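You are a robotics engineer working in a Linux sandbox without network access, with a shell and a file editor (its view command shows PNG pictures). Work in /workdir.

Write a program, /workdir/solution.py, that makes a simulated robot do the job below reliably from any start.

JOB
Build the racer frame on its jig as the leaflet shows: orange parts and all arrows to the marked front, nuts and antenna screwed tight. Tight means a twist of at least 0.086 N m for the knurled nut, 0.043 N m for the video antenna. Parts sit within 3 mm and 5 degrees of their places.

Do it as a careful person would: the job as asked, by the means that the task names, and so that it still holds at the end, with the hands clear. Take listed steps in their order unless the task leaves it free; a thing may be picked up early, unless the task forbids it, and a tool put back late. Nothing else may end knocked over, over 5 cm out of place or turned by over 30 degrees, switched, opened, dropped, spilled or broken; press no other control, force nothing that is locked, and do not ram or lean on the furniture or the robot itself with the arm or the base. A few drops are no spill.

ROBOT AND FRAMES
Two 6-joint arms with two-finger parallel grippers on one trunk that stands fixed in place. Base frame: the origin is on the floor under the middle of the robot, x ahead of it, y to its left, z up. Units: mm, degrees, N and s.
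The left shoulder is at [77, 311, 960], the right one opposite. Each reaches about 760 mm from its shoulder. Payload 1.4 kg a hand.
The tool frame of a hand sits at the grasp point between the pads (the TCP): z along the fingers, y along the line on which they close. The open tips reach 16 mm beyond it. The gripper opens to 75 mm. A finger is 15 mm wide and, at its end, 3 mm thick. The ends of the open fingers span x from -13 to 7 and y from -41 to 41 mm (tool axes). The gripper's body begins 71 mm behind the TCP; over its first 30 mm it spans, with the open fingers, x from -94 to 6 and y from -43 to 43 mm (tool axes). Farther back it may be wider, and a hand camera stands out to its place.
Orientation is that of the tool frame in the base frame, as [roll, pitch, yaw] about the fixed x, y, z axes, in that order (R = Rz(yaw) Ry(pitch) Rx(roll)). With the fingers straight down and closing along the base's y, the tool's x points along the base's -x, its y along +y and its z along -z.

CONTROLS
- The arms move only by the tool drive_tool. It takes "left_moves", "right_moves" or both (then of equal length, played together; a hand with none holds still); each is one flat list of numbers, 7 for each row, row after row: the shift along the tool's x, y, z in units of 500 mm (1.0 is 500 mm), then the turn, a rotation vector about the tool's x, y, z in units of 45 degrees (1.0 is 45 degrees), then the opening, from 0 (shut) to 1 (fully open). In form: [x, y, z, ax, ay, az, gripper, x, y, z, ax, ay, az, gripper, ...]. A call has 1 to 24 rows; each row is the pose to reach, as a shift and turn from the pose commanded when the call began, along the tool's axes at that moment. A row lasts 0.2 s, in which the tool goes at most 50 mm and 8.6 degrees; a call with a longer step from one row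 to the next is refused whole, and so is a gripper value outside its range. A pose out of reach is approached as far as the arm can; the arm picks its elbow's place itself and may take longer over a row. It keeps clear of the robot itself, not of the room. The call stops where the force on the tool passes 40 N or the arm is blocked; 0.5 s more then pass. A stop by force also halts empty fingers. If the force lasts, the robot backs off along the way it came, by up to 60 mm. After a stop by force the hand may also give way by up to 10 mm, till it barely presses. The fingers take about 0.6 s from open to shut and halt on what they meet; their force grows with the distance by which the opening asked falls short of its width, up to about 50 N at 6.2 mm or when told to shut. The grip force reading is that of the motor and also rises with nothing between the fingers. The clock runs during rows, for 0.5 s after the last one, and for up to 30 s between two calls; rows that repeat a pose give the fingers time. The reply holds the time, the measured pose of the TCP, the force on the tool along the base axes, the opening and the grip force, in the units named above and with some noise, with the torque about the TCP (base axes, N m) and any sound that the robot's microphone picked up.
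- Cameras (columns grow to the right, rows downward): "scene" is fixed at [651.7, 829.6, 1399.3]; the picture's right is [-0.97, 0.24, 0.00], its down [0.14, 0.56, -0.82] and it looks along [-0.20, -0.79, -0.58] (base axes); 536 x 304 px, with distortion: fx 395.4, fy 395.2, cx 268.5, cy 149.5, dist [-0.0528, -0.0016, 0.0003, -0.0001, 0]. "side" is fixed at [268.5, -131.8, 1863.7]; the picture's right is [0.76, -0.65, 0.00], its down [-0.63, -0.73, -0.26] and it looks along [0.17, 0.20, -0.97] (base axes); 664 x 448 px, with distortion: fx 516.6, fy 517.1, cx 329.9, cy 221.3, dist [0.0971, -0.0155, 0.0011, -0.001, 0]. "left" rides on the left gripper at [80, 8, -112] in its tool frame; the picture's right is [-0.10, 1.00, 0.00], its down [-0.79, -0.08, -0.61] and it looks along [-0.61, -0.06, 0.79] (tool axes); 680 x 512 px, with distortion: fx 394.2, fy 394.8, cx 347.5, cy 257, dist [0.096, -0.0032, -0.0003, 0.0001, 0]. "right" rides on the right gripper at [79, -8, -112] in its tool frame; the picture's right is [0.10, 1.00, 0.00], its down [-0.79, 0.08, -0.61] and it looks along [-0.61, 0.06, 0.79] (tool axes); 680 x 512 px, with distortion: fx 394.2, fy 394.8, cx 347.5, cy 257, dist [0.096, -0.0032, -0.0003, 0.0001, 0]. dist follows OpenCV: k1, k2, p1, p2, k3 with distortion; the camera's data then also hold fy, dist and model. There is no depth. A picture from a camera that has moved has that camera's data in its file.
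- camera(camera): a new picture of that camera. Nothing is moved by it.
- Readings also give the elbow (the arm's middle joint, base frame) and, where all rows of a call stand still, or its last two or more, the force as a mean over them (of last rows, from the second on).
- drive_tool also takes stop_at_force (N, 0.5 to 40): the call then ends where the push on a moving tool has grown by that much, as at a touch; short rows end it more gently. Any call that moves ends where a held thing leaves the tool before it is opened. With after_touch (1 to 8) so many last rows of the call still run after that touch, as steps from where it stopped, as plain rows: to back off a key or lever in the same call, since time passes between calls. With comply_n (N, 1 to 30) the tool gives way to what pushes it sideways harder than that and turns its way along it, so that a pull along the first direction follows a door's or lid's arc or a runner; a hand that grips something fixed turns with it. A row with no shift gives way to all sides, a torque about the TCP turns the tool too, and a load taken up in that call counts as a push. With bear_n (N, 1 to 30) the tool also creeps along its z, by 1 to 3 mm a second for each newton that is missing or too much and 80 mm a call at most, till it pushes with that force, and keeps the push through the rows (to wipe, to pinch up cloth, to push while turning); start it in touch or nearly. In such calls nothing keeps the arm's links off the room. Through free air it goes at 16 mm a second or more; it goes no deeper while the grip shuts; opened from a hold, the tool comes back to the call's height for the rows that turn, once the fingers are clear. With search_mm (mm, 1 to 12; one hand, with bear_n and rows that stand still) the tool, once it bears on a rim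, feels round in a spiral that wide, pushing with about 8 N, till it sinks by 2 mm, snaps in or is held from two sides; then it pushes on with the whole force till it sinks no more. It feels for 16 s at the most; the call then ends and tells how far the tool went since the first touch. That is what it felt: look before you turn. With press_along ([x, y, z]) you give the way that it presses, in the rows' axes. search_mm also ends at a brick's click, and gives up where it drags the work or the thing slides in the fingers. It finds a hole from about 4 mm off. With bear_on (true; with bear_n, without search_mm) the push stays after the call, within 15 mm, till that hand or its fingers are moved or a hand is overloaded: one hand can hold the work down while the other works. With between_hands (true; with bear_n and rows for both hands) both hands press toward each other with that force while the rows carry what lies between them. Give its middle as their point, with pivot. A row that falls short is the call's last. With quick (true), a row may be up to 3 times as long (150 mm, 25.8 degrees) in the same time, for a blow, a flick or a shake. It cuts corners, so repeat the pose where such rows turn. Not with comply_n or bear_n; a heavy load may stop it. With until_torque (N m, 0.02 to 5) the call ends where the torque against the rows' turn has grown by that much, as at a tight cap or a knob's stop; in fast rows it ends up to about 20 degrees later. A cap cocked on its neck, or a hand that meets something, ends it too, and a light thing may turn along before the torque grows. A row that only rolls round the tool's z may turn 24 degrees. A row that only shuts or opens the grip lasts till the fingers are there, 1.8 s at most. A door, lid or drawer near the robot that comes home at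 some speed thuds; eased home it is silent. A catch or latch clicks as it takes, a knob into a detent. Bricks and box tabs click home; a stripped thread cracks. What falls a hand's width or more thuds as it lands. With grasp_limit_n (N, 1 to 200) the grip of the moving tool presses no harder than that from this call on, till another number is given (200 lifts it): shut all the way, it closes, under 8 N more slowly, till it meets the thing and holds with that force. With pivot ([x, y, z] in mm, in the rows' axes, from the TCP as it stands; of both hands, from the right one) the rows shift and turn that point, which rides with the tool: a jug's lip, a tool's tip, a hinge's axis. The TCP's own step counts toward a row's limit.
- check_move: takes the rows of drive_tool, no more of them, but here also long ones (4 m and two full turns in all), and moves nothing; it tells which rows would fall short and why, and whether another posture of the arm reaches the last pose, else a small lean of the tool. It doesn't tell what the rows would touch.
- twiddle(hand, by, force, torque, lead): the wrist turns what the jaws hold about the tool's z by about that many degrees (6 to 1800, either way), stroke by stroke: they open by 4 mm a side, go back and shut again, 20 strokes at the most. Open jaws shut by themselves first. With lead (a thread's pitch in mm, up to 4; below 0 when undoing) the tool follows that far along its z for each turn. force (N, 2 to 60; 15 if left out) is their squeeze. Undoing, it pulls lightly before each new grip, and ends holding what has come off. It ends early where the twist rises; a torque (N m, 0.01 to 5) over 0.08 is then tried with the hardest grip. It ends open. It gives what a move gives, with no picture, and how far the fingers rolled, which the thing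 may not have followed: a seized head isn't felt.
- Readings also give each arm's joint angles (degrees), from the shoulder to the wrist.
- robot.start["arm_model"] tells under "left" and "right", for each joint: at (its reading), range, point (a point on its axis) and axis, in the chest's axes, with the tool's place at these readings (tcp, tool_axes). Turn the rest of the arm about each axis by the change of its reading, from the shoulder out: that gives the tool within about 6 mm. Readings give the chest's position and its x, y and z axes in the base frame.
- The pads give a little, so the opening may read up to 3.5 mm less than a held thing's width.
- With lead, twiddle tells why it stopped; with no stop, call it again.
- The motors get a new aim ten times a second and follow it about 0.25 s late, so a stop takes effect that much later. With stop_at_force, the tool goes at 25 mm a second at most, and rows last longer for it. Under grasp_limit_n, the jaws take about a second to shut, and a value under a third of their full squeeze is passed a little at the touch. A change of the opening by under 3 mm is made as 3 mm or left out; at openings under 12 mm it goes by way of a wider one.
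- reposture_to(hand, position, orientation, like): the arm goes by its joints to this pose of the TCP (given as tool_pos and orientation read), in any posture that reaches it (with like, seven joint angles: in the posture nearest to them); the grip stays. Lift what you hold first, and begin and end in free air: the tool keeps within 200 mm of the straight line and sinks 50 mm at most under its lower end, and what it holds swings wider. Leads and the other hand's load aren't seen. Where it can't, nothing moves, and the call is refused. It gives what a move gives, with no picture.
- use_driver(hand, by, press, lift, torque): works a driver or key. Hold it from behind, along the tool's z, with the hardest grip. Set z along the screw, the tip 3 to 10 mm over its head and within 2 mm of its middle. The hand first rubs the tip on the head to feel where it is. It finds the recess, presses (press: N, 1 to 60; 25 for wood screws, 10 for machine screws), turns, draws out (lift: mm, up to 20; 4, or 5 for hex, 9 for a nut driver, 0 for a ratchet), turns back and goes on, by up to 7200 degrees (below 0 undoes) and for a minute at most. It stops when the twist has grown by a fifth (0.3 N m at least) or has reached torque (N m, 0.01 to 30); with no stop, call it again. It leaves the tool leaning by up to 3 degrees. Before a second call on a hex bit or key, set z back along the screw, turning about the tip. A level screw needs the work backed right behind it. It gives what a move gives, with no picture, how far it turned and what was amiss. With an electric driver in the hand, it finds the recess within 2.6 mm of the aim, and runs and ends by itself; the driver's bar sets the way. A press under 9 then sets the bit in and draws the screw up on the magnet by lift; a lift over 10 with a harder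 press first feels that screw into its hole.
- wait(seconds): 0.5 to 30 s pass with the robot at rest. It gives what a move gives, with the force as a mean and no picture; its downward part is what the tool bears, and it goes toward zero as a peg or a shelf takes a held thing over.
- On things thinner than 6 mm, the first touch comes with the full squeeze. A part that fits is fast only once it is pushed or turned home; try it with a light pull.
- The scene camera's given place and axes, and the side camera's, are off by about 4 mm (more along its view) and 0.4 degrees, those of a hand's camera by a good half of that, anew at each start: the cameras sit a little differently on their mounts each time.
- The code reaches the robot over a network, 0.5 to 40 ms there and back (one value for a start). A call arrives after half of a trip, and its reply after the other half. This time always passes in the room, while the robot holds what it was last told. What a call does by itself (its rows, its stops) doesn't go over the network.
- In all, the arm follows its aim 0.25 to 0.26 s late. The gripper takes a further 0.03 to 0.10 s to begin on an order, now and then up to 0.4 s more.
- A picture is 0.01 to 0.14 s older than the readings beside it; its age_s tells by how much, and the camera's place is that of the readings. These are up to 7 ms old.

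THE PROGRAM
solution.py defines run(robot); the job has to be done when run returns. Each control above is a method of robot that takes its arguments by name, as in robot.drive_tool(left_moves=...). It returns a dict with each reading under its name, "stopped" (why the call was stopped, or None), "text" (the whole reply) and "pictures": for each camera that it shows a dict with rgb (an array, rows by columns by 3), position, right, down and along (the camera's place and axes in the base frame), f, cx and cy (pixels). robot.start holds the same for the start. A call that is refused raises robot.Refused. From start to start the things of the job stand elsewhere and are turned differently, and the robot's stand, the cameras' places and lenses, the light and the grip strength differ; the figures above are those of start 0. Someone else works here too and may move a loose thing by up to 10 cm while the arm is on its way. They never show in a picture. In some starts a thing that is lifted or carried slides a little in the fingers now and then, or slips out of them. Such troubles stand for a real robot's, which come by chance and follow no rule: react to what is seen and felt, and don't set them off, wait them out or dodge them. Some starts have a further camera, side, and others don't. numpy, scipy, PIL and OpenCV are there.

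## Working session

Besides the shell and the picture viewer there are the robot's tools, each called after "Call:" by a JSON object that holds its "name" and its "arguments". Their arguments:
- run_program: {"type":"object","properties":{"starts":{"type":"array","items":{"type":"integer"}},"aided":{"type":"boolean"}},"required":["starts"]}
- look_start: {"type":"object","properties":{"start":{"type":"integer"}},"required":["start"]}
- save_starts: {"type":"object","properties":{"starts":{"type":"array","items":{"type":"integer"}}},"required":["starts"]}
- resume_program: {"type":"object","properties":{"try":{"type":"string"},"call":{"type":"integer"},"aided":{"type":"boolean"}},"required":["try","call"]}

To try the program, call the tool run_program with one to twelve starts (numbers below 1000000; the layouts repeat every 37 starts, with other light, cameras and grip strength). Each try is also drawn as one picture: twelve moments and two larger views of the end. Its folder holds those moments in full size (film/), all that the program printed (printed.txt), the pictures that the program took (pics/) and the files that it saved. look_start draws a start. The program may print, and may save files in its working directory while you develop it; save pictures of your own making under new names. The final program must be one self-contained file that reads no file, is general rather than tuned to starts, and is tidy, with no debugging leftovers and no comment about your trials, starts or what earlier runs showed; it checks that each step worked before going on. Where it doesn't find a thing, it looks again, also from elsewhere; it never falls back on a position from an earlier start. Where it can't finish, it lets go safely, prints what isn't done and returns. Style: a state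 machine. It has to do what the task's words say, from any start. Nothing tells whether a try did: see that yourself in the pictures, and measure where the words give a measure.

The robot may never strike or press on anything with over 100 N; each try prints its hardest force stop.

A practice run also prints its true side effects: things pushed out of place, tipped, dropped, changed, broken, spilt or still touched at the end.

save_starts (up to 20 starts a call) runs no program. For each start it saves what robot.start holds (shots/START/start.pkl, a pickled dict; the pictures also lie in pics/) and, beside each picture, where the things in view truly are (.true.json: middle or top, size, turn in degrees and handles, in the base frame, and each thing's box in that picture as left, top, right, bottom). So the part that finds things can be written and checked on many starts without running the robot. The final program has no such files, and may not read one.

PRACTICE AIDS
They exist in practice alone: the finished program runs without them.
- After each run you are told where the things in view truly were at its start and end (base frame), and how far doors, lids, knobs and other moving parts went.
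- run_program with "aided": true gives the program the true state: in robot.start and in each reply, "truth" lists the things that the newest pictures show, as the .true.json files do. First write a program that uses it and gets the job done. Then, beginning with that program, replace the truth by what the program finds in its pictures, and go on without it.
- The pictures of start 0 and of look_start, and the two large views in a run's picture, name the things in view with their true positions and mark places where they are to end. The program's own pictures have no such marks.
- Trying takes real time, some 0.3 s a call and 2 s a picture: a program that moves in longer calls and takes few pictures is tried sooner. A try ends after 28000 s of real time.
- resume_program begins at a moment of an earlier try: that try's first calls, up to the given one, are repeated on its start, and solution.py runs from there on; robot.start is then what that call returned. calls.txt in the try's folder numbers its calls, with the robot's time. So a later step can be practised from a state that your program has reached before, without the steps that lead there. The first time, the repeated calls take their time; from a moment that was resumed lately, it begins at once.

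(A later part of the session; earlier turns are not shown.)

```bash
cd /workdir && cat src/70_plan.py
```

```text
# ---------------------------------------------------------------- planning

OUTER_TIP, INNER_TIP, STUD = 62.5, 49.5, np.array([32.93, 0, 38.5])
REGRASP_COST = 5.0
ARMS_APART = 50


def raised(T, mm):
    return shift(z=mm) @ T


def hand_clearance(tool, opening, obstacles, rises=(0,)):
    """The hand's least distance from the obstacles, at each of some heights over a pose."""
    local = apply(inv(tool), obstacles)
    up, out = tool[2, :3], []
    middle = local - up * np.mean(rises)
    reach = np.abs(up) * np.ptp(rises) + 22
    local = local[(np.abs(middle[:, 0]) < 100 + reach[0]) & (np.abs(middle[:, 1]) < 68 + reach[1])
                  & (middle[:, 2] < 16 + reach[2])]
    for rise in rises:
        out.append(hand_distance(local - up * rise, opening).min(initial=22))
    return np.array(out)


def pin_tips(thing, seat):
    """For each hole of a thing the tip of its pin, and how far over its seat it meets that."""
    holes = apply(seat, thing.kind.holes)
    far = np.abs(holes[:, :2]).max(1)
    tips = np.where(far > 45, 20 + STUD[2], np.where(far > 21, OUTER_TIP, INNER_TIP))
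    return np.column_stack([holes[:, :2], tips]), tips - holes[:, 2]


def entry_height(thing, seat):
    """How far over its seat a thing meets its first and its last pin."""
    heights = pin_tips(thing, seat)[1]
    return heights.max(), heights.min()


class Station:
    """One place where a thing may lie, and what each arm and grasp would cost there."""

    def __init__(self, thing, T, arms, grasps, widths, obstacles, seat=False, extra=0.0):
        self.thing, self.T, self.arms, self.widths, self.seat = thing, T, arms, widths, seat
        self.obstacles, self.extra, self.details = obstacles, extra, {}
        self.poses = T @ thing.kind.twins
        self.tools = tools = self.poses[:, None] @ grasps
        self.slack = 1.0 * (np.arange(len(grasps)) >= len(thing.kind.grasps))
        top = entry_height(thing, T)[0] + 5 if seat else 10
        slant = np.degrees(np.arccos(np.clip(-tools[..., 2, 2], -1, 1)))
        cost = (np.maximum(slant - 15, 0) / 30) ** 2 + 1.5 * np.maximum(tools[..., 2, 0], 0)
        cost = cost + seat * 0.5 * np.maximum(slant - 44, 0)
        corners = np.array([hand_corners(w + 8) for w in widths])
        corners = np.einsum("knij,ncj->knci", tools[..., :3, :3], corners) + tools[..., None, :3, 3]
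        over = corners[..., 2] - ground(corners, 3)
        tips, rest = over[..., [0, 1, 6, 7]].min(-1), over[..., [2, 3, 4, 5, 8, 9, 10, 11]].min(-1)
        cost = cost + np.where((tips < -0.9) | (rest < 8), np.inf, 1.2 * np.maximum(1.5 - tips, 0) ** 2)
        cost = cost + 6 * np.abs(tools[..., 2, 1])
        self.cost = np.array([cost] * len(arms))
        self.release = thing.kind.thread.length if thing.kind.thread else 0.0
        for i, arm in enumerate(arms):
            room = np.inf
            for height in (0, top):
                q, left = arm.joints(shift(z=height) @ tools)
                room = np.minimum(room, np.minimum(left, 0.7 * (q[..., 2] / DEG - 35) + self.slack * 3))
            self.cost[i] += np.where(room < 1.5, np.inf, 4 * np.exp(-np.maximum(room, 0) / 7))
            if seat and thing.kind.thread:
                self.cost[i] += sum(0.8 * np.roll(room < 1.5, k, 0) for k in range(1, 7))

    def check(self, arm, twin, grasp):
        """Tests one hold for collisions, once. Tells whether that had been done before."""
        if (twin, grasp) in self.details:
            return True
        tool, width = self.tools[twin, grasp], self.widths[grasp]
        slack = self.slack[grasp]
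        if self.seat:
            first, last = entry_height(self.thing, self.T)
            rises = self.release + np.r_[0, np.arange(1.5, first + 14, 2.5)]
            gaps = np.minimum(*(hand_clearance(tool, w, self.obstacles, rises) for w in (width, width + 5)))
            gaps = np.minimum.accumulate(gaps[::-1])[::-1] + slack
            costs = np.where((gaps > 0.8) & (rises <= max(self.release, last - 5)), 0.2 * rises + 5 / np.maximum(gaps, 0.1) ** 1.5, np.inf)
            cost, detail = costs.min(), rises[costs.argmin()]
        else:
            around = np.vstack([self.obstacles, apply(self.poses[twin], self.thing.kind.cloud)])
            openings = (width + 13, width + 7)
            gaps = [hand_clearance(tool, w, around, (0, 4, 9, 15, 23, 33)).min() for w in openings]
            gap = min(max(gaps), hand_clearance(tool, width, self.obstacles)[0] + 0.7) + slack
            cost, detail = 5 / gap ** 1.5 if gap > 0.8 else np.inf, openings[int(np.argmax(gaps))]
        self.details[twin, grasp] = detail
        self.cost[:, twin, grasp] += cost
        return False


class Move:
    """One carry: which arm takes the thing how, and where it brings it."""

    def __init__(self, cost, arm, grasp, source, target):
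        self.cost, self.arm, self.grasp = cost, arm, grasp
        self.tool, self.opening = source
        self.station, twin = target
        self.place, self.detail = self.station.poses[twin], self.station.details[twin, grasp]


def free_places(world, thing, obstacles):
    """Poses on bare parts of the board where a thing could be put down for a new grasp."""
    kind = thing.kind
    taken = np.vstack([obstacles[obstacles[:, 2] > 0.5, :2], circle(75, 40), circle(105, 60) * [1, 0.9]])
    taken = np.vstack([taken, circle(40, 20)])
    cell, corner = 2.0, np.array([-200.0, -360.0])
    free = on_board(np.stack(np.meshgrid(np.arange(170) * cell + corner[0], np.arange(360) * cell + corner[1],
                                         indexing="ij"), -1), 4).astype(np.uint8)
    i = ((taken - corner) / cell).round().astype(int)
    i = i[((i >= 0) & (i < free.shape)).all(1)]
    free[i[:, 0], i[:, 1]] = 0
    room = cv2.distanceTransform(cv2.erode(free, np.ones((2, 2), np.uint8)), cv2.DIST_L2, 5) * cell
    grid = np.array(list(itertools.product(range(-160, 101, 10), range(-320, 321, 10))), float)
    now = thing.holder.tool @ thing.T if thing.holder else thing.T
    hubs = np.array([apply(now, kind.middle)[:2], (-120, 135), (0, 135), (-120, -140), (-120, -250), (-140, 0)])
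    rests = [rest for i, rest in enumerate(kind.rests) if i == 0 or norm(rest[2, :3] - now[2, :3]) < 0.5
             or i < kind.usual and lean(now) > 45 or not kind.twin and lean(now) > 45]
    for rest in rests:
        for yaw in range(0, max(1, kind.twin) if lean(rest) < 1 else 360, 15):
            lie = turn(z=yaw) @ pose(-apply(rest, kind.middle) * [1, 1, 0]) @ rest
            i = ((grid[:, None] + apply(lie, thin(kind.cloud, 70))[:, :2] - corner) / cell).round().astype(int)
            gaps = room[np.clip(i[..., 0], 0, 169), np.clip(i[..., 1], 0, 359)].min(1)
            value = np.where(gaps < 7, 1e6, 8 * np.maximum(16 - gaps, 0))
            for k in {int(np.argmin(value + np.linalg.norm(grid - hub, axis=1))) for hub in hubs}:
                if gaps[k] >= 7:
                    yield shift(*grid[k]) @ lie, value[k] / 60 + (kind.colour == RED and not kind.twin and lean(rest) < 1)


def plan(world, thing, seat, shun=()):
    """The first carry of the cheapest way to get a thing onto its seat (None: out of the way)."""
    kind = thing.kind
    obstacles = world.obstacles(but=[thing])
    arms, grasps, widths, costs = world.arms, kind.grasps, kind.widths, kind.costs
    if thing.holder:
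        grasps, widths, costs = np.concatenate([grasps, [inv(thing.T)]]), np.r_[widths, thing.width], np.r_[costs, 0]

    def station(T, **more):
        return Station(thing, T, arms, grasps, widths, obstacles, **more)

    hold = np.full((2, len(grasps)), np.inf)
    if thing.holder:
        source = None
        hold[arms.index(thing.holder), -1] = 0
    else:
        source = station(thing.T)
        for i, arm in enumerate(arms):
            now = arm.tool
            if norm(now[:3, 3] - apply(thing.T, kind.middle)) < 130:
                source.cost[i] += 0.42 * np.linalg.norm(source.tools[..., :3, :3] - now[:3, :3], axis=(-1, -2)) - 0.8
            for tool in shun:
                source.cost[i] += 3 * (np.abs(source.tools[..., :3, :3] - tool[:3, :3]).max((-1, -2)) < 0.3)
    goals = [station(seat, seat=True)] if seat is not None else []
    move = cheapest(source, hold, [], goals, costs) if goals else None
    if move is None or move.cost > REGRASP_COST + 4:
        stops = [station(T, extra=extra) for T, extra in free_places(world, thing, obstacles)]
        move = cheapest(source, hold, stops, goals, costs) if goals else cheapest(source, hold, [], stops, costs)
    return move


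def cheapest(source, hold, stops, goals, costs):
    """Searches chains of up to four carries; collisions are tested only along the best one."""
    stations = stops + goals
    if not goals:
        return None
    table = np.array([s.cost.min(1) for s in stations])
    extras = np.array([s.extra for s in stations])
    for _ in range(2500):
        holds = [source.cost.min(1) + costs if source else hold]
        reached = []
        for _ in range(4 if stops else 1):
            total = (table + holds[-1]).reshape(len(table), -1)
            reached.append((total.min(1) + extras, total.argmin(1)))
            if stops:
                again = table[:len(stops)] + (reached[-1][0][:len(stops)] + REGRASP_COST)[:, None, None]
                holds.append(again.min(0) + costs)
                reached[-1] += (again.argmin(0),)
        ends = np.array([r[0][len(stops):] for r in reached])
        depth, goal = np.unravel_index(ends.argmin(), ends.shape)
        if not np.isfinite(ends.min()):
            return None
        at, tested = len(stops) + goal, True
        for layer in range(depth, -1, -1):
            arm, grasp = np.unravel_index(reached[layer][1][at], hold.shape)
            target = stations[at]
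            before = reached[layer - 1][2][arm, grasp] if layer else None
            twins = []
            for index, place in ((at, target), (before, stations[before] if layer else source)):
                if place:
                    twins.append(int(place.cost[arm, :, grasp].argmin()))
                    tested &= place.check(arm, twins[-1], grasp)
                    if index is not None:
                        table[index] = place.cost.min(1)
            at = before
        if tested:
            start = (source.tools[twins[1], grasp], source.details[twins[1], grasp]) if source else (None, None)
            return Move(ends.min(), target.arms[arm], grasp, start, (target, twins[0]))
    return None


def sweeps(arm, axis, grasp, opening, obstacles):
    """The runs of yaws, each clockwise, through which a hand can swing about an upright axis."""
    yaws = np.arange(180, -181, -5)
    tools = np.array([axis @ turn(z=yaw) @ grasp for yaw in yaws])
    q, room = arm.joints(tools)
    free = (room > 2.5) & (q[:, 2] > 37 * DEG)
    for i in np.flatnonzero(free):
        free[i] = (hand_clearance(tools[i], opening, obstacles)[0] > 1.2
                   and apply(tools[i], hand_corners(opening))[:, 2].min() > 10)
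    return [run for run in np.split(yaws[free], np.flatnonzero(np.diff(yaws[free]) < -5) + 1) if len(run)]


def best_sweep(world, thing, opening):
    """The arm, grasp and yaws that turn a seated thing the farthest with the least lean."""
    kind, options = thing.kind, []
    axis, obstacles = world.frame.T @ thing.goal, world.obstacles(but=[thing])
    obstacles = obstacles[np.linalg.norm(obstacles[:, :2] - axis[:2, 3], axis=1) < 260]
    for tilt in range(0, 67, 6):
        for grasp, *_ in kind.holds(kind.touches[0], (0,), kind.widths[0], (kind.thread.depth,), 0, (tilt,)):
            for arm in world.arms:
                options += [(min(np.ptp(run), 200) - 0.7 * tilt, arm, grasp, run[0], run[-1])
                            for run in sweeps(arm, axis, grasp, opening, obstacles) if np.ptp(run) >= 30]
    if not options:
        raise Trouble(f"there is no room to turn the {kind.name}")
    return max(options, key=lambda option: option[0])[1:]


def within_reach(arm, tool):
    """The pose itself, or the nearest one toward (or away from) the shoulder that the arm reaches."""
    inward = unit((arm.stand[:3, 3] - tool[:3, 3]) * [1, 1, 0])
    ways = np.array([pose(inward * mm) @ tool for mm in sorted(range(-60, 200, 4), key=abs)])
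    room = arm.joints(ways)[1]
    return ways[np.argmax(room > 0.5)] if room.max() > 0.5 else None


def eased(length, step):
    """Shares of a way, slow at both ends, none longer than step."""
    count = max(1, math.ceil(1.45 * length / step))
    t = (np.arange(count) + 1) / count
    return 0.2 * t + 0.8 * (1 - np.cos(math.pi * t)) / 2


def straight(A, B, step=20):
    return [blend(A, B, t) for t in eased(max(norm(B[:3, 3] - A[:3, 3]), 4 * angle_between(A, B)), step)]


def swing(arm, A, B):
    """From A to B by the joints, but never lower than along a straight slope."""
    qa, qb = (backward(arm.reading(T))[0] for T in (A, B))
    length = max(norm(B[:3, 3] - A[:3, 3]) * 1.1, 5.6 * angle_between(A, B), 5 * np.abs(qb - qa).max() / DEG)
    path = []
    for t in eased(length, 42):
        T = arm.true(forward(qa + (qb - qa) * t)[0])
        higher = within_reach(arm, raised(T, max(0, A[2, 3] + (B[2, 3] - A[2, 3]) * t - T[2, 3])))
        path.append(T if higher is None else higher)
    return path[:-1] + [B]


def route(world, arm, goal, shy=True):
    """A way to a pose, as low as keeps the hand and its load clear (if shy, of the other arm too)."""
    start, obstacles = arm.tool, world.obstacles()
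    tree = cKDTree(obstacles) if arm.held else None
    opening = max(arm.opening, arm.grip * OPEN)

    def gap(T):
        points = apply(T, hand_corners(opening))
        least = hand_clearance(T, opening, obstacles)[0]
        if arm.held:
            load = apply(T @ arm.held.T, arm.held.kind.cloud[::4])
            points = np.vstack([points, load])
            least = min(least, tree.query(load, distance_upper_bound=22)[0].min())
        return min(least, (points[:, 2] - ground(points, 10)).min())

    best = None
    ends = min(gap(start), gap(goal), 8)
    apart = min(arm.spacing([start, goal], opening).min() - 5, ARMS_APART)
    top = max(start[2, 3], goal[2, 3])
    for height in (None, top, top + 15, top + 30, top + 50, top + 80, top + 120, top + 170):
        a, b = (T if height is None else within_reach(arm, raised(T, height - T[2, 3])) for T in (start, goal))
        if a is None or b is None:
            continue
        up, over, down = straight(start, a), swing(arm, a, b), straight(b, goal)
        need = 14 if norm(a[:3, 3] - b[:3, 3]) > 25 or angle_between(a, b) > 12 else ends - 1
        dense = [T for A, B in zip([a] + over, over) for T in between(A, B, 16, 7)]
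        spare = min(min(gap(T) for T in dense) - need, min(gap(T) for T in up + down) - ends + 2,
                    (arm.spacing(up + dense + down, opening).min() - apart) * shy)
        if best is None or spare > best[0]:
            best = spare, up * (a is not start) + over + down * (b is not goal)
        if spare >= 0:
            break
    note('  route', arm.hand, 'to', goal[:3, 3], 'spare', best[0], 'height', height, 'rows', len(best[1]))  #D
    return best[1]


def viewpoint(arm, target, distance):
    """A reachable pose from which the hand's camera sees a point, clear of the fingers."""
    ray = arm.mount[:3, 3] + distance * arm.mount[:3, :3] @ unit([0, -0.3, 1])
    bearing = math.degrees(math.atan2(*(np.asarray(target)[:2] - arm.stand[:2, 3])[::-1]))
    options = [(abs(tilt - 5) / 20 + abs(yaw) / 60, hand_pose(target, yaw, tilt) @ pose(-ray))
               for tilt in range(-20, 51, 5) for yaw in (0, bearing / 2, bearing)]
    room = arm.joints(np.array([T for _, T in options]))[1]
    value = np.array([cost for cost, _ in options]) + np.maximum(8 - room, 0)
    return options[value.argmin()][1] if room[value.argmin()] > 0 else None


def lookouts(world, arm, work, points):
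    """Poses from which the idle arm's camera sees some points while the other hand works there, best first."""
    worker, target = arm.other, points.mean(0)
    rays = [mm * unit([u, v, 1]) for mm in (190, 240, 300, 370) for u in (-0.42, 0, 0.42) for v in (-0.33, -0.08)]
    turned = np.array([hand_pose(target, yaw, tilt) for yaw in range(-150, 151, 15) for tilt in range(0, 61, 10)])
    tools = np.concatenate([[arm.tool]] + [turned @ pose(-apply(arm.mount, ray)) for ray in rays])
    room = arm.joints(tools)[1]
    tools, room = (a[(room > 1) & (tools[:, 2, 3] > 55) & ((tools @ arm.mount)[:, 2, 3] > 85)] for a in (tools, room))
    cameras = tools @ arm.mount
    sight = target - cameras[:, :3, 3]
    own = unit(target - (work[0] @ worker.mount)[:3, 3])
    apart = arm.spacing(tools, OPEN, np.array(work))
    cost = (np.linalg.norm(sight, axis=1) / 110 + 2.5 * (unit(sight) @ own) ** 2 + 12 * (unit(sight)[:, 2] + 0.55) ** 2
            + 1.5 * np.exp(-room / 6) + np.maximum(75 - apart, 0) / 25
            + np.minimum(np.linalg.norm(tools[:, :3, 3] - arm.tool[:3, 3], axis=1), 100) / 200)
    balls, obstacles = worker.balls(work[0][None], worker.opening)[0, :-4], world.obstacles()
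    options = []
    for i in np.flatnonzero(apart > ARMS_APART)[np.argsort(cost[apart > ARMS_APART])][:150]:
        if len(options) > 8 and cost[i] > min(options)[0] + 0.5:
            break
        T = inv(cameras[i])
        seen = apply(T, points)
        fingers = worker.finger_bodies(T @ work[0]) + arm.finger_bodies(inv(arm.mount), OPEN)
        lost = (hidden(seen, fingers, 1) | behind_balls(seen, np.column_stack([apply(T, balls[:, :3]), balls[:, 3]]))
                | (np.abs(seen[:, :2]) > seen[:, 2:] * [0.75, 0.55]).any(1))
        if hand_clearance(tools[i], OPEN, obstacles)[0] > 20:
            options.append((cost[i] + 5 * lost.mean(), i))
    i = min(options)[1] if options else 0  #D
    note('  lookout', arm.hand, tdesc(tools[i]), 'sight', sight[i], 'cos', float(unit(sight[i]) @ own), 'cost', min(options, default=[0])[0], cost[i], 'apart', apart[i], len(options))  #D
    return [tools[i] for _, i in sorted(options)]
```

```bash
cd /workdir && cat src/75_skills.py src/80_job.py
```

```text
# ---------------------------------------------------------------- skills

SQUEEZE = 25
PITCH = 0.7
BRISK = dict(mm=100, degrees=24.5, quick=True)


def fly(arm, path, grip=None):
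    """Brings a hand along a way through free air."""
    if not arm.move(path, grip, hold=1):
        raise Trouble("the hand was stopped on its way")
    arm.off(path[-1], np.zeros((1, 3)))  #D
    arm.retrim(0.25)


def step_aside(world, arm):
    """Draws a hand in free air straight back from the other arm, if that is near."""
    gaps, ways = arm.gaps([arm.tool], arm.opening)
    if gaps.min() < ARMS_APART:
        away = unit((np.exp(-gaps / 8)[..., None] * unit(ways)).sum((0, 1, 2)))
        goal = within_reach(arm, pose(30 * away) @ arm.tool)
        if goal is not None and min(hand_clearance(T, arm.opening, world.obstacles())[0] for T in (arm.tool, goal)) > 12:
            arm.move(straight(arm.tool, goal))


def park(world, arm):
    rest = hand_pose(apply(arm.stand, (200, 167 if arm.hand == "left" else -167, 15)), 0, 0)
    if norm(arm.tool[:3, 3] - rest[:3, 3]) > 70:
        step_aside(world, arm)
        fly(arm, route(world, arm, rest))


def travel(world, arm, goal, grip=None):
    """Brings a hand to a pose, after sending the other one away if that is near its way."""
    path = route(world, arm, goal, False)
    way = path + [raised(goal, -40)]
    apart = arm.spacing(way, max(arm.opening, grip or 0)).min()
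    if apart < ARMS_APART or apart < 2 * ARMS_APART and arm.meets_other(way):
        park(world, arm.other)
    fly(arm, path, grip)


def watch(world, arm, work, points):
    """Posts the idle arm where it sees some points while this one works in some poses."""
    idle = arm.other
    for post in lookouts(world, idle, work, points)[:12]:
        there = norm(post[:3, 3] - idle.tool[:3, 3]) < 1 and angle_between(post, idle.tool) < 1
        path = [post] if there else route(world, idle, post)
        nearer = pose(10 * unit((post[:3, 3] - work[0][:3, 3]) * [1, 1, 0]))
        note('  watch way', idle.spacing(path, OPEN).min())  #D
        if not idle.meets_other(path, [nearer @ T for T in work]):
            if not there:
                fly(idle, path, OPEN)
            return
    park(world, idle)
    raise Trouble("the other hand finds no place to watch from")


def rise(arm, mm, grip=None):
    """Goes straight up, or as nearly so as the arm reaches."""
    start = arm.tool
    path = [within_reach(arm, T) for T in straight(start, raised(start, mm), 14)]
    return arm.move([T for T in path if T is not None] or [start], grip)


def moved(kind, A, B):
    """The farthest that any point of a thing lies apart in two poses."""
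    points = kind.cloud[::9] if kind.twin else kind.cloud[::9] * [0, 0, 1]
    return np.linalg.norm(apply(A, points) - apply(B, points), axis=1).max()


def reach_for(world, thing, move):
    """Brings the open fingers round a thing. Tells whether it still lay where it was planned for."""
    arm, planned = move.arm, thing.T
    grasp = inv(planned) @ move.tool
    hover = within_reach(arm, raised(move.tool, 40))
    travel(world, arm, hover, move.opening)
    for height in (40, 14, 0):
        if height < 40:
            arm.settle(raised(thing.T @ grasp, height), 1.0 if height == 0 else 2, 0.8 if height == 0 else 3)
        world.look(arm, wanted=thing)
        if not thing.lying or moved(thing.kind, thing.T, planned) > (3 if height else 5):
            rise(arm, 40 - height)
            return False
    sideways, height = arm.off(thing.T @ grasp, np.zeros((1, 3)))
    if sideways > 1.3 or abs(height) > 1.1:
        arm.settle(thing.T @ grasp, 1.0, 0.8)
    return True


def grip(world, arm, thing, width):
    """Shuts the fingers on a thing and lifts it a little."""
    arm.jaws(0, 5, grasp_limit_n=SQUEEZE)
    note('gripped', thing.kind.name, arm.opening, 'for', width)  #D
    if not width - 5 < arm.opening < width + 2.5:
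        arm.jaws(width + 10)
        raise Trouble(f"the {thing.kind.name} is not rightly between the fingers")
    cloud = apply(inv(world.frame.T) @ thing.T, thing.kind.cloud)
    among_pins = cloud[np.abs(cloud[:, :2]).max(1) < OUTER + 4, 2]
    T = inv(arm.tool) @ thing.T
    thing.set(T, carry(spread(1.0, 1.5), pose(thing.kind.middle)) + carry(spread(0, np.array([0, 3, 0])), inv(T) @ shift(z=12)))
    thing.holder, thing.width, thing.goal, arm.held = arm, width, None, thing
    rise(arm, max(25, OUTER_TIP + 8 - among_pins.min(initial=OUTER_TIP)))
    world.look(arm)
    check_hold(arm)


def slipped(arm):
    return arm.held is not None and arm.opening < arm.held.width - 6


def check_hold(arm):
    if slipped(arm):
        raise Trouble(f"the {arm.held.kind.name} has slipped out")


def let_go(world, arm, opening, T=None):
    """Opens the fingers; the thing is then taken to lie at T, or where it is."""
    thing = arm.held
    T = thing.place if T is None else T
    thing.set(T, doubt_about(T, thing.kind.middle, [1, 1, 1], [1, 1, 1.5]))
    thing.holder = arm.held = None
    arm.jaws(opening)


def set_down(world, thing, move):
    arm, place = move.arm, move.place
    travel(world, arm, raised(place @ inv(thing.T), 20))
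    check_hold(arm)
    world.look(arm)
    low = apply(inv(place @ inv(thing.T)), apply(place, thing.kind.middle) * [1, 1, 0])[None]
    arm.settle(raised(place @ inv(thing.T), 6), 2, 2, 3, low)
    arm.settle(raised(place @ inv(thing.T), 0.3), 2, 0.9, 3, low)
    let_go(world, arm, move.detail, place)
    rise(arm, 40)
    world.look(arm, wanted=thing)


class Fitting:
    """Brings a held thing down over its pins, watched by both hands' cameras.

    The frame lies loose in its jig and tips at a light push on one pin. So the holes are
    lined up in free air, dipped only a little, and go deeper once the pictures show them on.
    """

    def __init__(self, world, thing, seat):
        self.world, self.thing, self.seat, self.arm = world, thing, seat, thing.holder
        self.rest = world.frame.T
        self.tips, self.levels = pin_tips(thing, seat)
        self.seen = False

    def tool_at(self, height):
        return raised(self.rest @ self.seat, height) @ inv(self.thing.T)

    def holes(self):
        return apply(self.thing.T, self.thing.kind.holes)

    def gauge(self, level):
        """For the holes that meet their pins at a level: the worst miss, and the depth on them."""
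        d = (apply(inv(self.world.frame.T) @ self.thing.place, self.thing.kind.holes) - self.tips)[np.abs(self.levels - level) < 1]
        note('  gauge', level, d.mean(0), 'worst', np.linalg.norm(d[:, :2], axis=1).max(), 'frame', twist(inv(self.rest) @ self.world.frame.T) * [1, 1, 1, 57, 57, 57], self.seen)  #D
        return np.linalg.norm(d[:, :2], axis=1).max(), -d[:, 2].mean()

    def look(self, touched):
        world = self.world
        if touched:
            world.disturb(1.5)
        fits = world.look(self.arm, self.arm.other)
        check_hold(self.arm)
        self.seen = world.frame in fits and fits[world.frame].share > SEEN_WELL
        if self.seen and self.gauge(self.levels.max())[1] < -1:
            self.rest = world.frame.T

    def approach(self):
        world, arm, first = self.world, self.arm, self.levels.max()
        travel(world, arm, self.tool_at(first + 12))
        check_hold(arm)
        part = apply(raised(self.rest @ self.seat, first), thin(self.thing.kind.cloud, 40))
        pins = apply(self.rest, np.vstack([self.tips - down * UP for down in np.linspace(0, 12, 24 // len(self.tips))]))
        watch(world, arm, [self.tool_at(h) for h in (first, 0, first + 30)], np.vstack([part, pins]))
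        self.look(False)

    def line_up(self, level, touched):
        for _ in range(4):
            self.arm.settle(self.tool_at(level + 3.5), 0.6, 1.5, 5, self.holes())
            self.look(touched)
            miss, depth = self.gauge(level)
            if miss < 0.75 and self.seen:
                break
            touched = depth > -1

    def dip(self, level):
        """Dips the holes onto their pins. Tells whether they went on."""
        for _ in range(3):
            self.arm.retrim(np.array([0.6, 0.6, 1, 0.3, 0.3, 0.3]))
            self.lower(level - 3)
            self.look(True)
            miss, depth = self.gauge(level)
            if self.seen and depth > 1.4 and miss < 1.4:
                return True
            if miss > 1.1 or angle_between(self.rest, self.world.frame.T) > 2:
                break
        note('not engaged')  #D
        return False

    def lower(self, height):
        if not self.arm.move([self.tool_at(height)], mm=8, degrees=2):
            raise Trouble(f"the {self.thing.kind.name} ran into something")
        return self.arm.off(self.tool_at(height), self.holes())

    def enter(self, level):
        for attempt in range(6):
            self.line_up(level, attempt > 0 or level < self.levels.max() - 1)
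            if self.dip(level):
                return
            self.lower(level + 7)
        raise Trouble(f"the {self.thing.kind.name} does not go onto its pins")

    def slide(self, start, end):
        for height in np.linspace(start, end, 2 + int(abs(start - end) / 9))[1:]:
            self.arm.retrim(np.array([0.5, 0.5, 0.3, 0.3, 0.3, 0.3]))
            self.lower(height)
        self.look(True)
        self.gauge(self.levels.min())

    def run(self, release):
        self.approach()
        first, last = self.levels.max(), self.levels.min()
        self.enter(first)
        if last < first - 1:
            self.enter(last)
        self.slide(last - 3, release)


def start_thread(world, arm, axis):
    """Gives the held thing its first turn, so that it has caught its thread when it is let go."""
    park(world, arm.other)
    grasp = inv(axis) @ arm.tool
    runs = sweeps(arm, axis, grasp, arm.held.width + 5, world.obstacles())
    end = min((run[-1] for run in runs if run[0] >= -10 > run[-1]), default=0)
    note('first turn', end)  #D
    arm.move([axis @ shift(z=PITCH * end * t / 360) @ turn(z=end * t) @ grasp for t in eased(abs(end), 12)], **BRISK)


class Screwing:
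    """Turns a nut or the antenna down its thread, stroke by stroke.

    The far threads are out of an upright hand's reach, so the fingers may lean, and a stroke
    swings the whole hand about the thread's axis. The squeeze bounds the twist: the pads
    slip before a thread is harmed.
    """

    def __init__(self, world, thing):
        self.world, self.thing, self.thread = world, thing, thing.kind.thread
        self.width = thing.kind.widths[0]
        self.opening = self.width + 9
        self.arm, self.grasp, self.first, self.last = best_sweep(world, thing, self.opening)
        self.contact = apply(inv(self.grasp), thing.kind.touches[:1])
        self.axis = pose((world.frame.T @ thing.goal)[:3, 3])
        note('NOTE sweep', self.arm.hand, tdesc(self.tool_at(self.first)), self.first, self.last)  #D

    def height(self):
        """How far the thing stands over its seat."""
        return (inv(self.world.frame.T @ self.thing.goal) @ self.thing.T)[2, 3]

    def tool_at(self, yaw, lift=0.0):
        return self.axis @ shift(z=max(0, self.height()) + lift) @ turn(z=yaw) @ self.grasp

    def arc(self, start, end, step, lift=0.0):
        return [self.tool_at(start + (end - start) * t, lift) for t in eased(abs(end - start), step)]

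    def look(self):
        world = self.world
        world.disturb(0.4)
        fits = world.look(self.arm, wanted=self.thing)
        if lean(world.frame.T) < 1:
            self.axis = pose((world.frame.T @ self.thing.goal)[:3, 3])
        note('  height', self.height(), twist(inv(self.axis) @ self.thing.T) * [1, 1, 1, 57, 57, 57], 'frame', twist(world.frame.T) * [1, 1, 1, 57, 57, 57], getattr(fits.get(self.thing), 'share', 0), true_turn(self.thing, world))  #D

    def approach(self):
        world, arm, kind = self.world, self.arm, self.thing.kind
        lift = kind.cloud[:, 2].max() - kind.touches[0][2] + self.thread.depth + 8
        way = [self.tool_at(yaw, lift) for yaw in np.linspace(self.last, self.first, 9)]
        if arm.spacing(way, self.opening).min() < 2 * ARMS_APART:
            park(world, arm.other)
        travel(world, arm, way[0], self.opening)
        self.look()
        arm.move(self.arc(self.last, self.first, 20, lift), **BRISK)
        self.look()
        arm.retrim()
        arm.settle(self.tool_at(self.first), 1.5, 1.2, 4, self.contact)

    def swing_back(self, start):
        """Opens the fingers and brings them round to where a stroke begins."""
        arm = self.arm
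        if not arm.move(self.arc(start, self.first, 22), self.opening, wait=1, **BRISK):
            raise Trouble("the hand ran into something")
        sideways, height = arm.off(self.tool_at(self.first), self.contact)
        arm.retrim(0.5)
        if sideways > 2.5 or abs(height) > 2.2:
            arm.settle(self.tool_at(self.first), 1.5, 1.5, 3, self.contact)

    def check_grip(self):
        note('  stroke open', self.arm.opening, self.arm.squeeze, 'T', self.arm.torque, 'F', self.arm.force, self.arm.stop)  #D
        if abs(self.arm.opening - self.width + 1) > 4 or "left the tool" in self.arm.stop:
            raise Trouble(f"the fingers lost the {self.thing.kind.name}")

    def spin(self):
        """One stroke with a light squeeze."""
        arm, thing = self.arm, self.thing
        if not arm.move(self.arc(self.first, self.last, 20), self.width - 1.6, wait=1, grasp_limit_n=200, **BRISK):
            raise Trouble(f"the {thing.kind.name} does not turn")
        arm.off(self.tool_at(self.last), self.contact)  #D
        self.check_grip()
        thing.T = thing.T @ shift(z=-np.clip(self.height(), 0, PITCH * (self.first - self.last) / 380))
        thing.loosen(spread(np.array([0, 0, 0.2]), np.array([0, 0, 12])))
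        self.swing_back(self.last)

    def run_down(self):
        """Spins the thing till it stands on its seat or sinks no more."""
        stalls = 0
        while self.height() > 0.15 and stalls < 2:
            before = self.height()
            strokes = math.ceil(np.clip(before / PITCH * 380, 200, 500) / (self.first - self.last))
            for _ in range(strokes):
                self.spin()
            self.look()
            stalls += before - self.height() < 0.2

    def tighten(self):
        """One slow stroke with a hard squeeze. Tells whether the twist rose to the thread's torque."""
        arm, trim = self.arm, self.arm.trim
        end = max(self.last, self.first - 100)
        way = [self.tool_at(yaw) for yaw in np.linspace(self.first, end, 21)[1:]]
        arm.move(way, 0, degrees=8, wait=2, grasp_limit_n=self.thread.squeeze, until_torque=self.thread.torque)
        self.check_grip()
        firm, arm.trim = "torque" in arm.stop, trim
        self.thing.loosen(spread(np.array([0, 0, 0.15]), np.array([0, 0, 12])))
        yaw = self.first + wrap(heading(arm.tool @ inv(self.tool_at(self.first))))
        self.swing_back(yaw)
        self.look()  #D
        note('NOTE tighten', firm, 'after', self.first - yaw, true_turn(self.thing, self.world))  #D
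        return firm

    def run(self):
        self.approach()
        self.run_down()
        stops = 0
        for _ in range(5):
            stops = stops + 1 if self.tighten() else 0
            if stops == 2:
                break
        self.look()
        rise(self.arm, 30)
        note('NOTE screwed', stops, self.height())  #D
        if self.height() > 1.5:
            raise Trouble(f"the {self.thing.kind.name} is not tight on its seat")


# ---------------------------------------------------------------- the job

def seat_of_motor(x, y):
    return shift(80 * x, 80 * y, 20) @ turn(z=math.degrees(math.atan2(y, x)))


STEPS = ([("blue", seat_of_motor(1, y)) for y in (-1, 1)] + [("orange", seat_of_motor(-1, y)) for y in (-1, 1)]
         + [("clamp", shift(z=25)), ("speed", shift(z=27)), ("flight", shift(z=35)),
            ("tail", shift(OUTER, 0, 20)), ("cage", shift(-OUTER, 0, 20)), ("top", shift(z=51))]
         + [("nut", shift(x * OUTER, y * OUTER, 53)) for x in (1, -1) for y in (1, -1)]
         + [("antenna", shift(OUTER + STUD[0], 0, 51.6))])
SURVEY = [(1, 0, 0), (1, 0, -250), (1, -160, -270), (0, 0, 0), (0, -50, 230), (0, -140, 60)]
SEARCH = np.array(list(itertools.product((-140, 10), range(-330, 331, 132))), float)


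class Builder:
    """The job as a state machine: each state does one thing and returns the next state."""

    PATIENCE = 90

    def __init__(self, robot):
        self.world = World(robot)
        self.steps = list(STEPS)
        self.thing = self.move = None
        self.lookups, self.shun = [], []
        self.effort = 0

    def run(self, state):
        while state:
            checkpoint(self, state)  #D
            try:
                self.effort += 1
                state = state()
            except Trouble as trouble:
                note('TROUBLE', trouble)  #D
                self.effort += 5
                state = self.recover
            if state and self.effort > self.PATIENCE:
                state = self.give_up

    def view(self, arm, x, y, distance=300, wanted=None):
        """Looks at a point of the board. Gives the fits."""
        tool = viewpoint(arm, (x, y, 0), distance)
        if tool is None:
            return {}
        travel(self.world, arm, tool, None if arm.held else OPEN)
        return self.world.look(arm, wanted=wanted)

    def survey(self):
        for side, x, y in SURVEY:
            self.view(self.world.arms[side], x, y)
        return self.choose

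    def choose(self):
        """Plans the next carry."""
        if not self.steps:
            return self.finish
        world, (key, seat) = self.world, self.steps[0]
        if self.thing and self.thing.goal is not None:
            return self.check
        free = [t for t in world.things if t.kind is world.kinds[key] and t.goal is None]
        known = [t for t in free if t.holder] or [t for t in free if t is self.thing and t.lying] or [t for t in free if t.lying]
        if not known:
            self.thing = self.thing or free[0]
            return self.search
        self.lookups = []
        known.sort(key=lambda thing: norm(thing.place[:2, 3] - seat[:2, 3]))
        for self.thing in known:
            self.move = plan(world, self.thing, world.frame.T @ seat, self.shun)
            if self.move:
                break
        else:
            raise Trouble(f"there is no way to bring the {self.thing.kind.name} to its place")
        tell_plan(self)  #D
        if self.thing.lying:
            return self.fetch
        return self.mount if self.move.station.seat else self.put_down

    def search(self):
        """Looks for the thing where it was last, then ever farther from there."""
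        if not self.lookups:
            last = np.array([-80, -200]) if self.thing.last is None else self.thing.last[:2]
            spots = SEARCH + RNG.uniform(-25, 25, SEARCH.shape)
            self.lookups = [last] + sorted(spots, key=lambda spot: norm(spot - last))
        x, y = self.lookups.pop(0)
        arm = min(self.world.arms, key=lambda a: abs(a.stand[1, 3] - y) + RNG.uniform(0, 150))
        self.view(arm, x, y, RNG.uniform(230, 290), self.thing)
        return self.choose

    def fetch(self):
        self.shun.append(self.move.tool)
        if reach_for(self.world, self.thing, self.move):
            grip(self.world, self.move.arm, self.thing, self.thing.kind.widths[self.move.grasp])
        self.shun.pop()
        return self.choose

    def put_down(self):
        set_down(self.world, self.thing, self.move)
        return self.choose

    def mount(self):
        world, thing, arm, release = self.world, self.thing, self.move.arm, self.move.detail
        seat = inv(world.frame.T) @ self.move.place
        Fitting(world, thing, seat).run(release)
        if thing.kind.thread:
            start_thread(world, arm, world.frame.T @ seat)
        let_go(world, arm, thing.width + 5, world.frame.T @ raised(seat, release if thing.kind.thread else 0))
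        thing.goal = seat
        rise(arm, entry_height(thing, seat)[0] + 10)
        return self.check

    def check(self):
        """Sees whether the thing sits on its pins; if not, it is fetched anew from where it is."""
        world, thing = self.world, self.thing
        world.disturb(1.0)
        near = [arm for arm in world.arms if norm(arm.tool[:2, 3]) < 330]
        fits = world.look(*near, wanted=thing)
        for arm in world.arms:
            if thing not in fits or fits[thing].share < SEEN_WELL - 0.1:
                fits = self.view(arm, *thing.goal[:2, 3], 220, thing)
        note('SEATED', thing.kind.name, twist(inv(world.frame.T @ thing.goal) @ thing.T) * [1, 1, 1, 57, 57, 57], 'frame', twist(world.frame.T) * [1, 1, 1, 57, 57, 57], getattr(fits.get(thing), 'share', 0))  #D
        if thing not in fits or fits[thing].share < SEEN_WELL - 0.1:
            thing.lose()
            raise Trouble(f"the {thing.kind.name} is not seen on the frame")
        off = apply(inv(world.frame.T) @ thing.T, thing.kind.holes) - apply(thing.goal, thing.kind.holes)
        allowed = 1.5 + (thing.kind.thread.length if thing.kind.thread else 0)
        if np.linalg.norm(off[:, :2], axis=1).max() > 2.2 or off[:, 2].max() > allowed:
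            thing.goal = None
            raise Trouble(f"the {thing.kind.name} does not sit on its pins")
        return self.screw if thing.kind.thread else self.advance

    def screw(self):
        Screwing(self.world, self.thing).run()
        return self.advance

    def advance(self):
        self.steps.pop(0)
        self.thing, self.shun, self.effort = None, [], 0
        return self.choose

    def recover(self):
        """Frees the hands from the work after a mishap."""
        world = self.world
        for arm in world.arms:
            if slipped(arm):
                arm.held.lose()
            if not arm.held and arm.grip * OPEN < arm.opening + 1 < 25:
                arm.jaws(arm.opening + 9)
            if arm.tool[2, 3] < 130:
                rise(arm, 40)
            step_aside(world, arm)
        world.disturb(1.0)
        world.look(*[arm for arm in world.arms if arm.tool[2, 3] < 200], wanted=self.thing)
        return self.choose

    def give_up(self):
        """Puts down what is held and tells what is left."""
        world = self.world
        for arm in world.arms:
            with contextlib.suppress(Trouble):
                move = plan(world, arm.held, None) if arm.held else None
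                if move:
                    set_down(world, arm.held, move)
        print("Not done:", ", ".join(world.kinds[key].name for key, _ in self.steps))
        return self.finish()

    def finish(self):
        for arm in self.world.arms:
            with contextlib.suppress(Trouble):
                park(self.world, arm)


def run(robot):
    builder = Builder(robot)
    builder.run(builder.survey)
```

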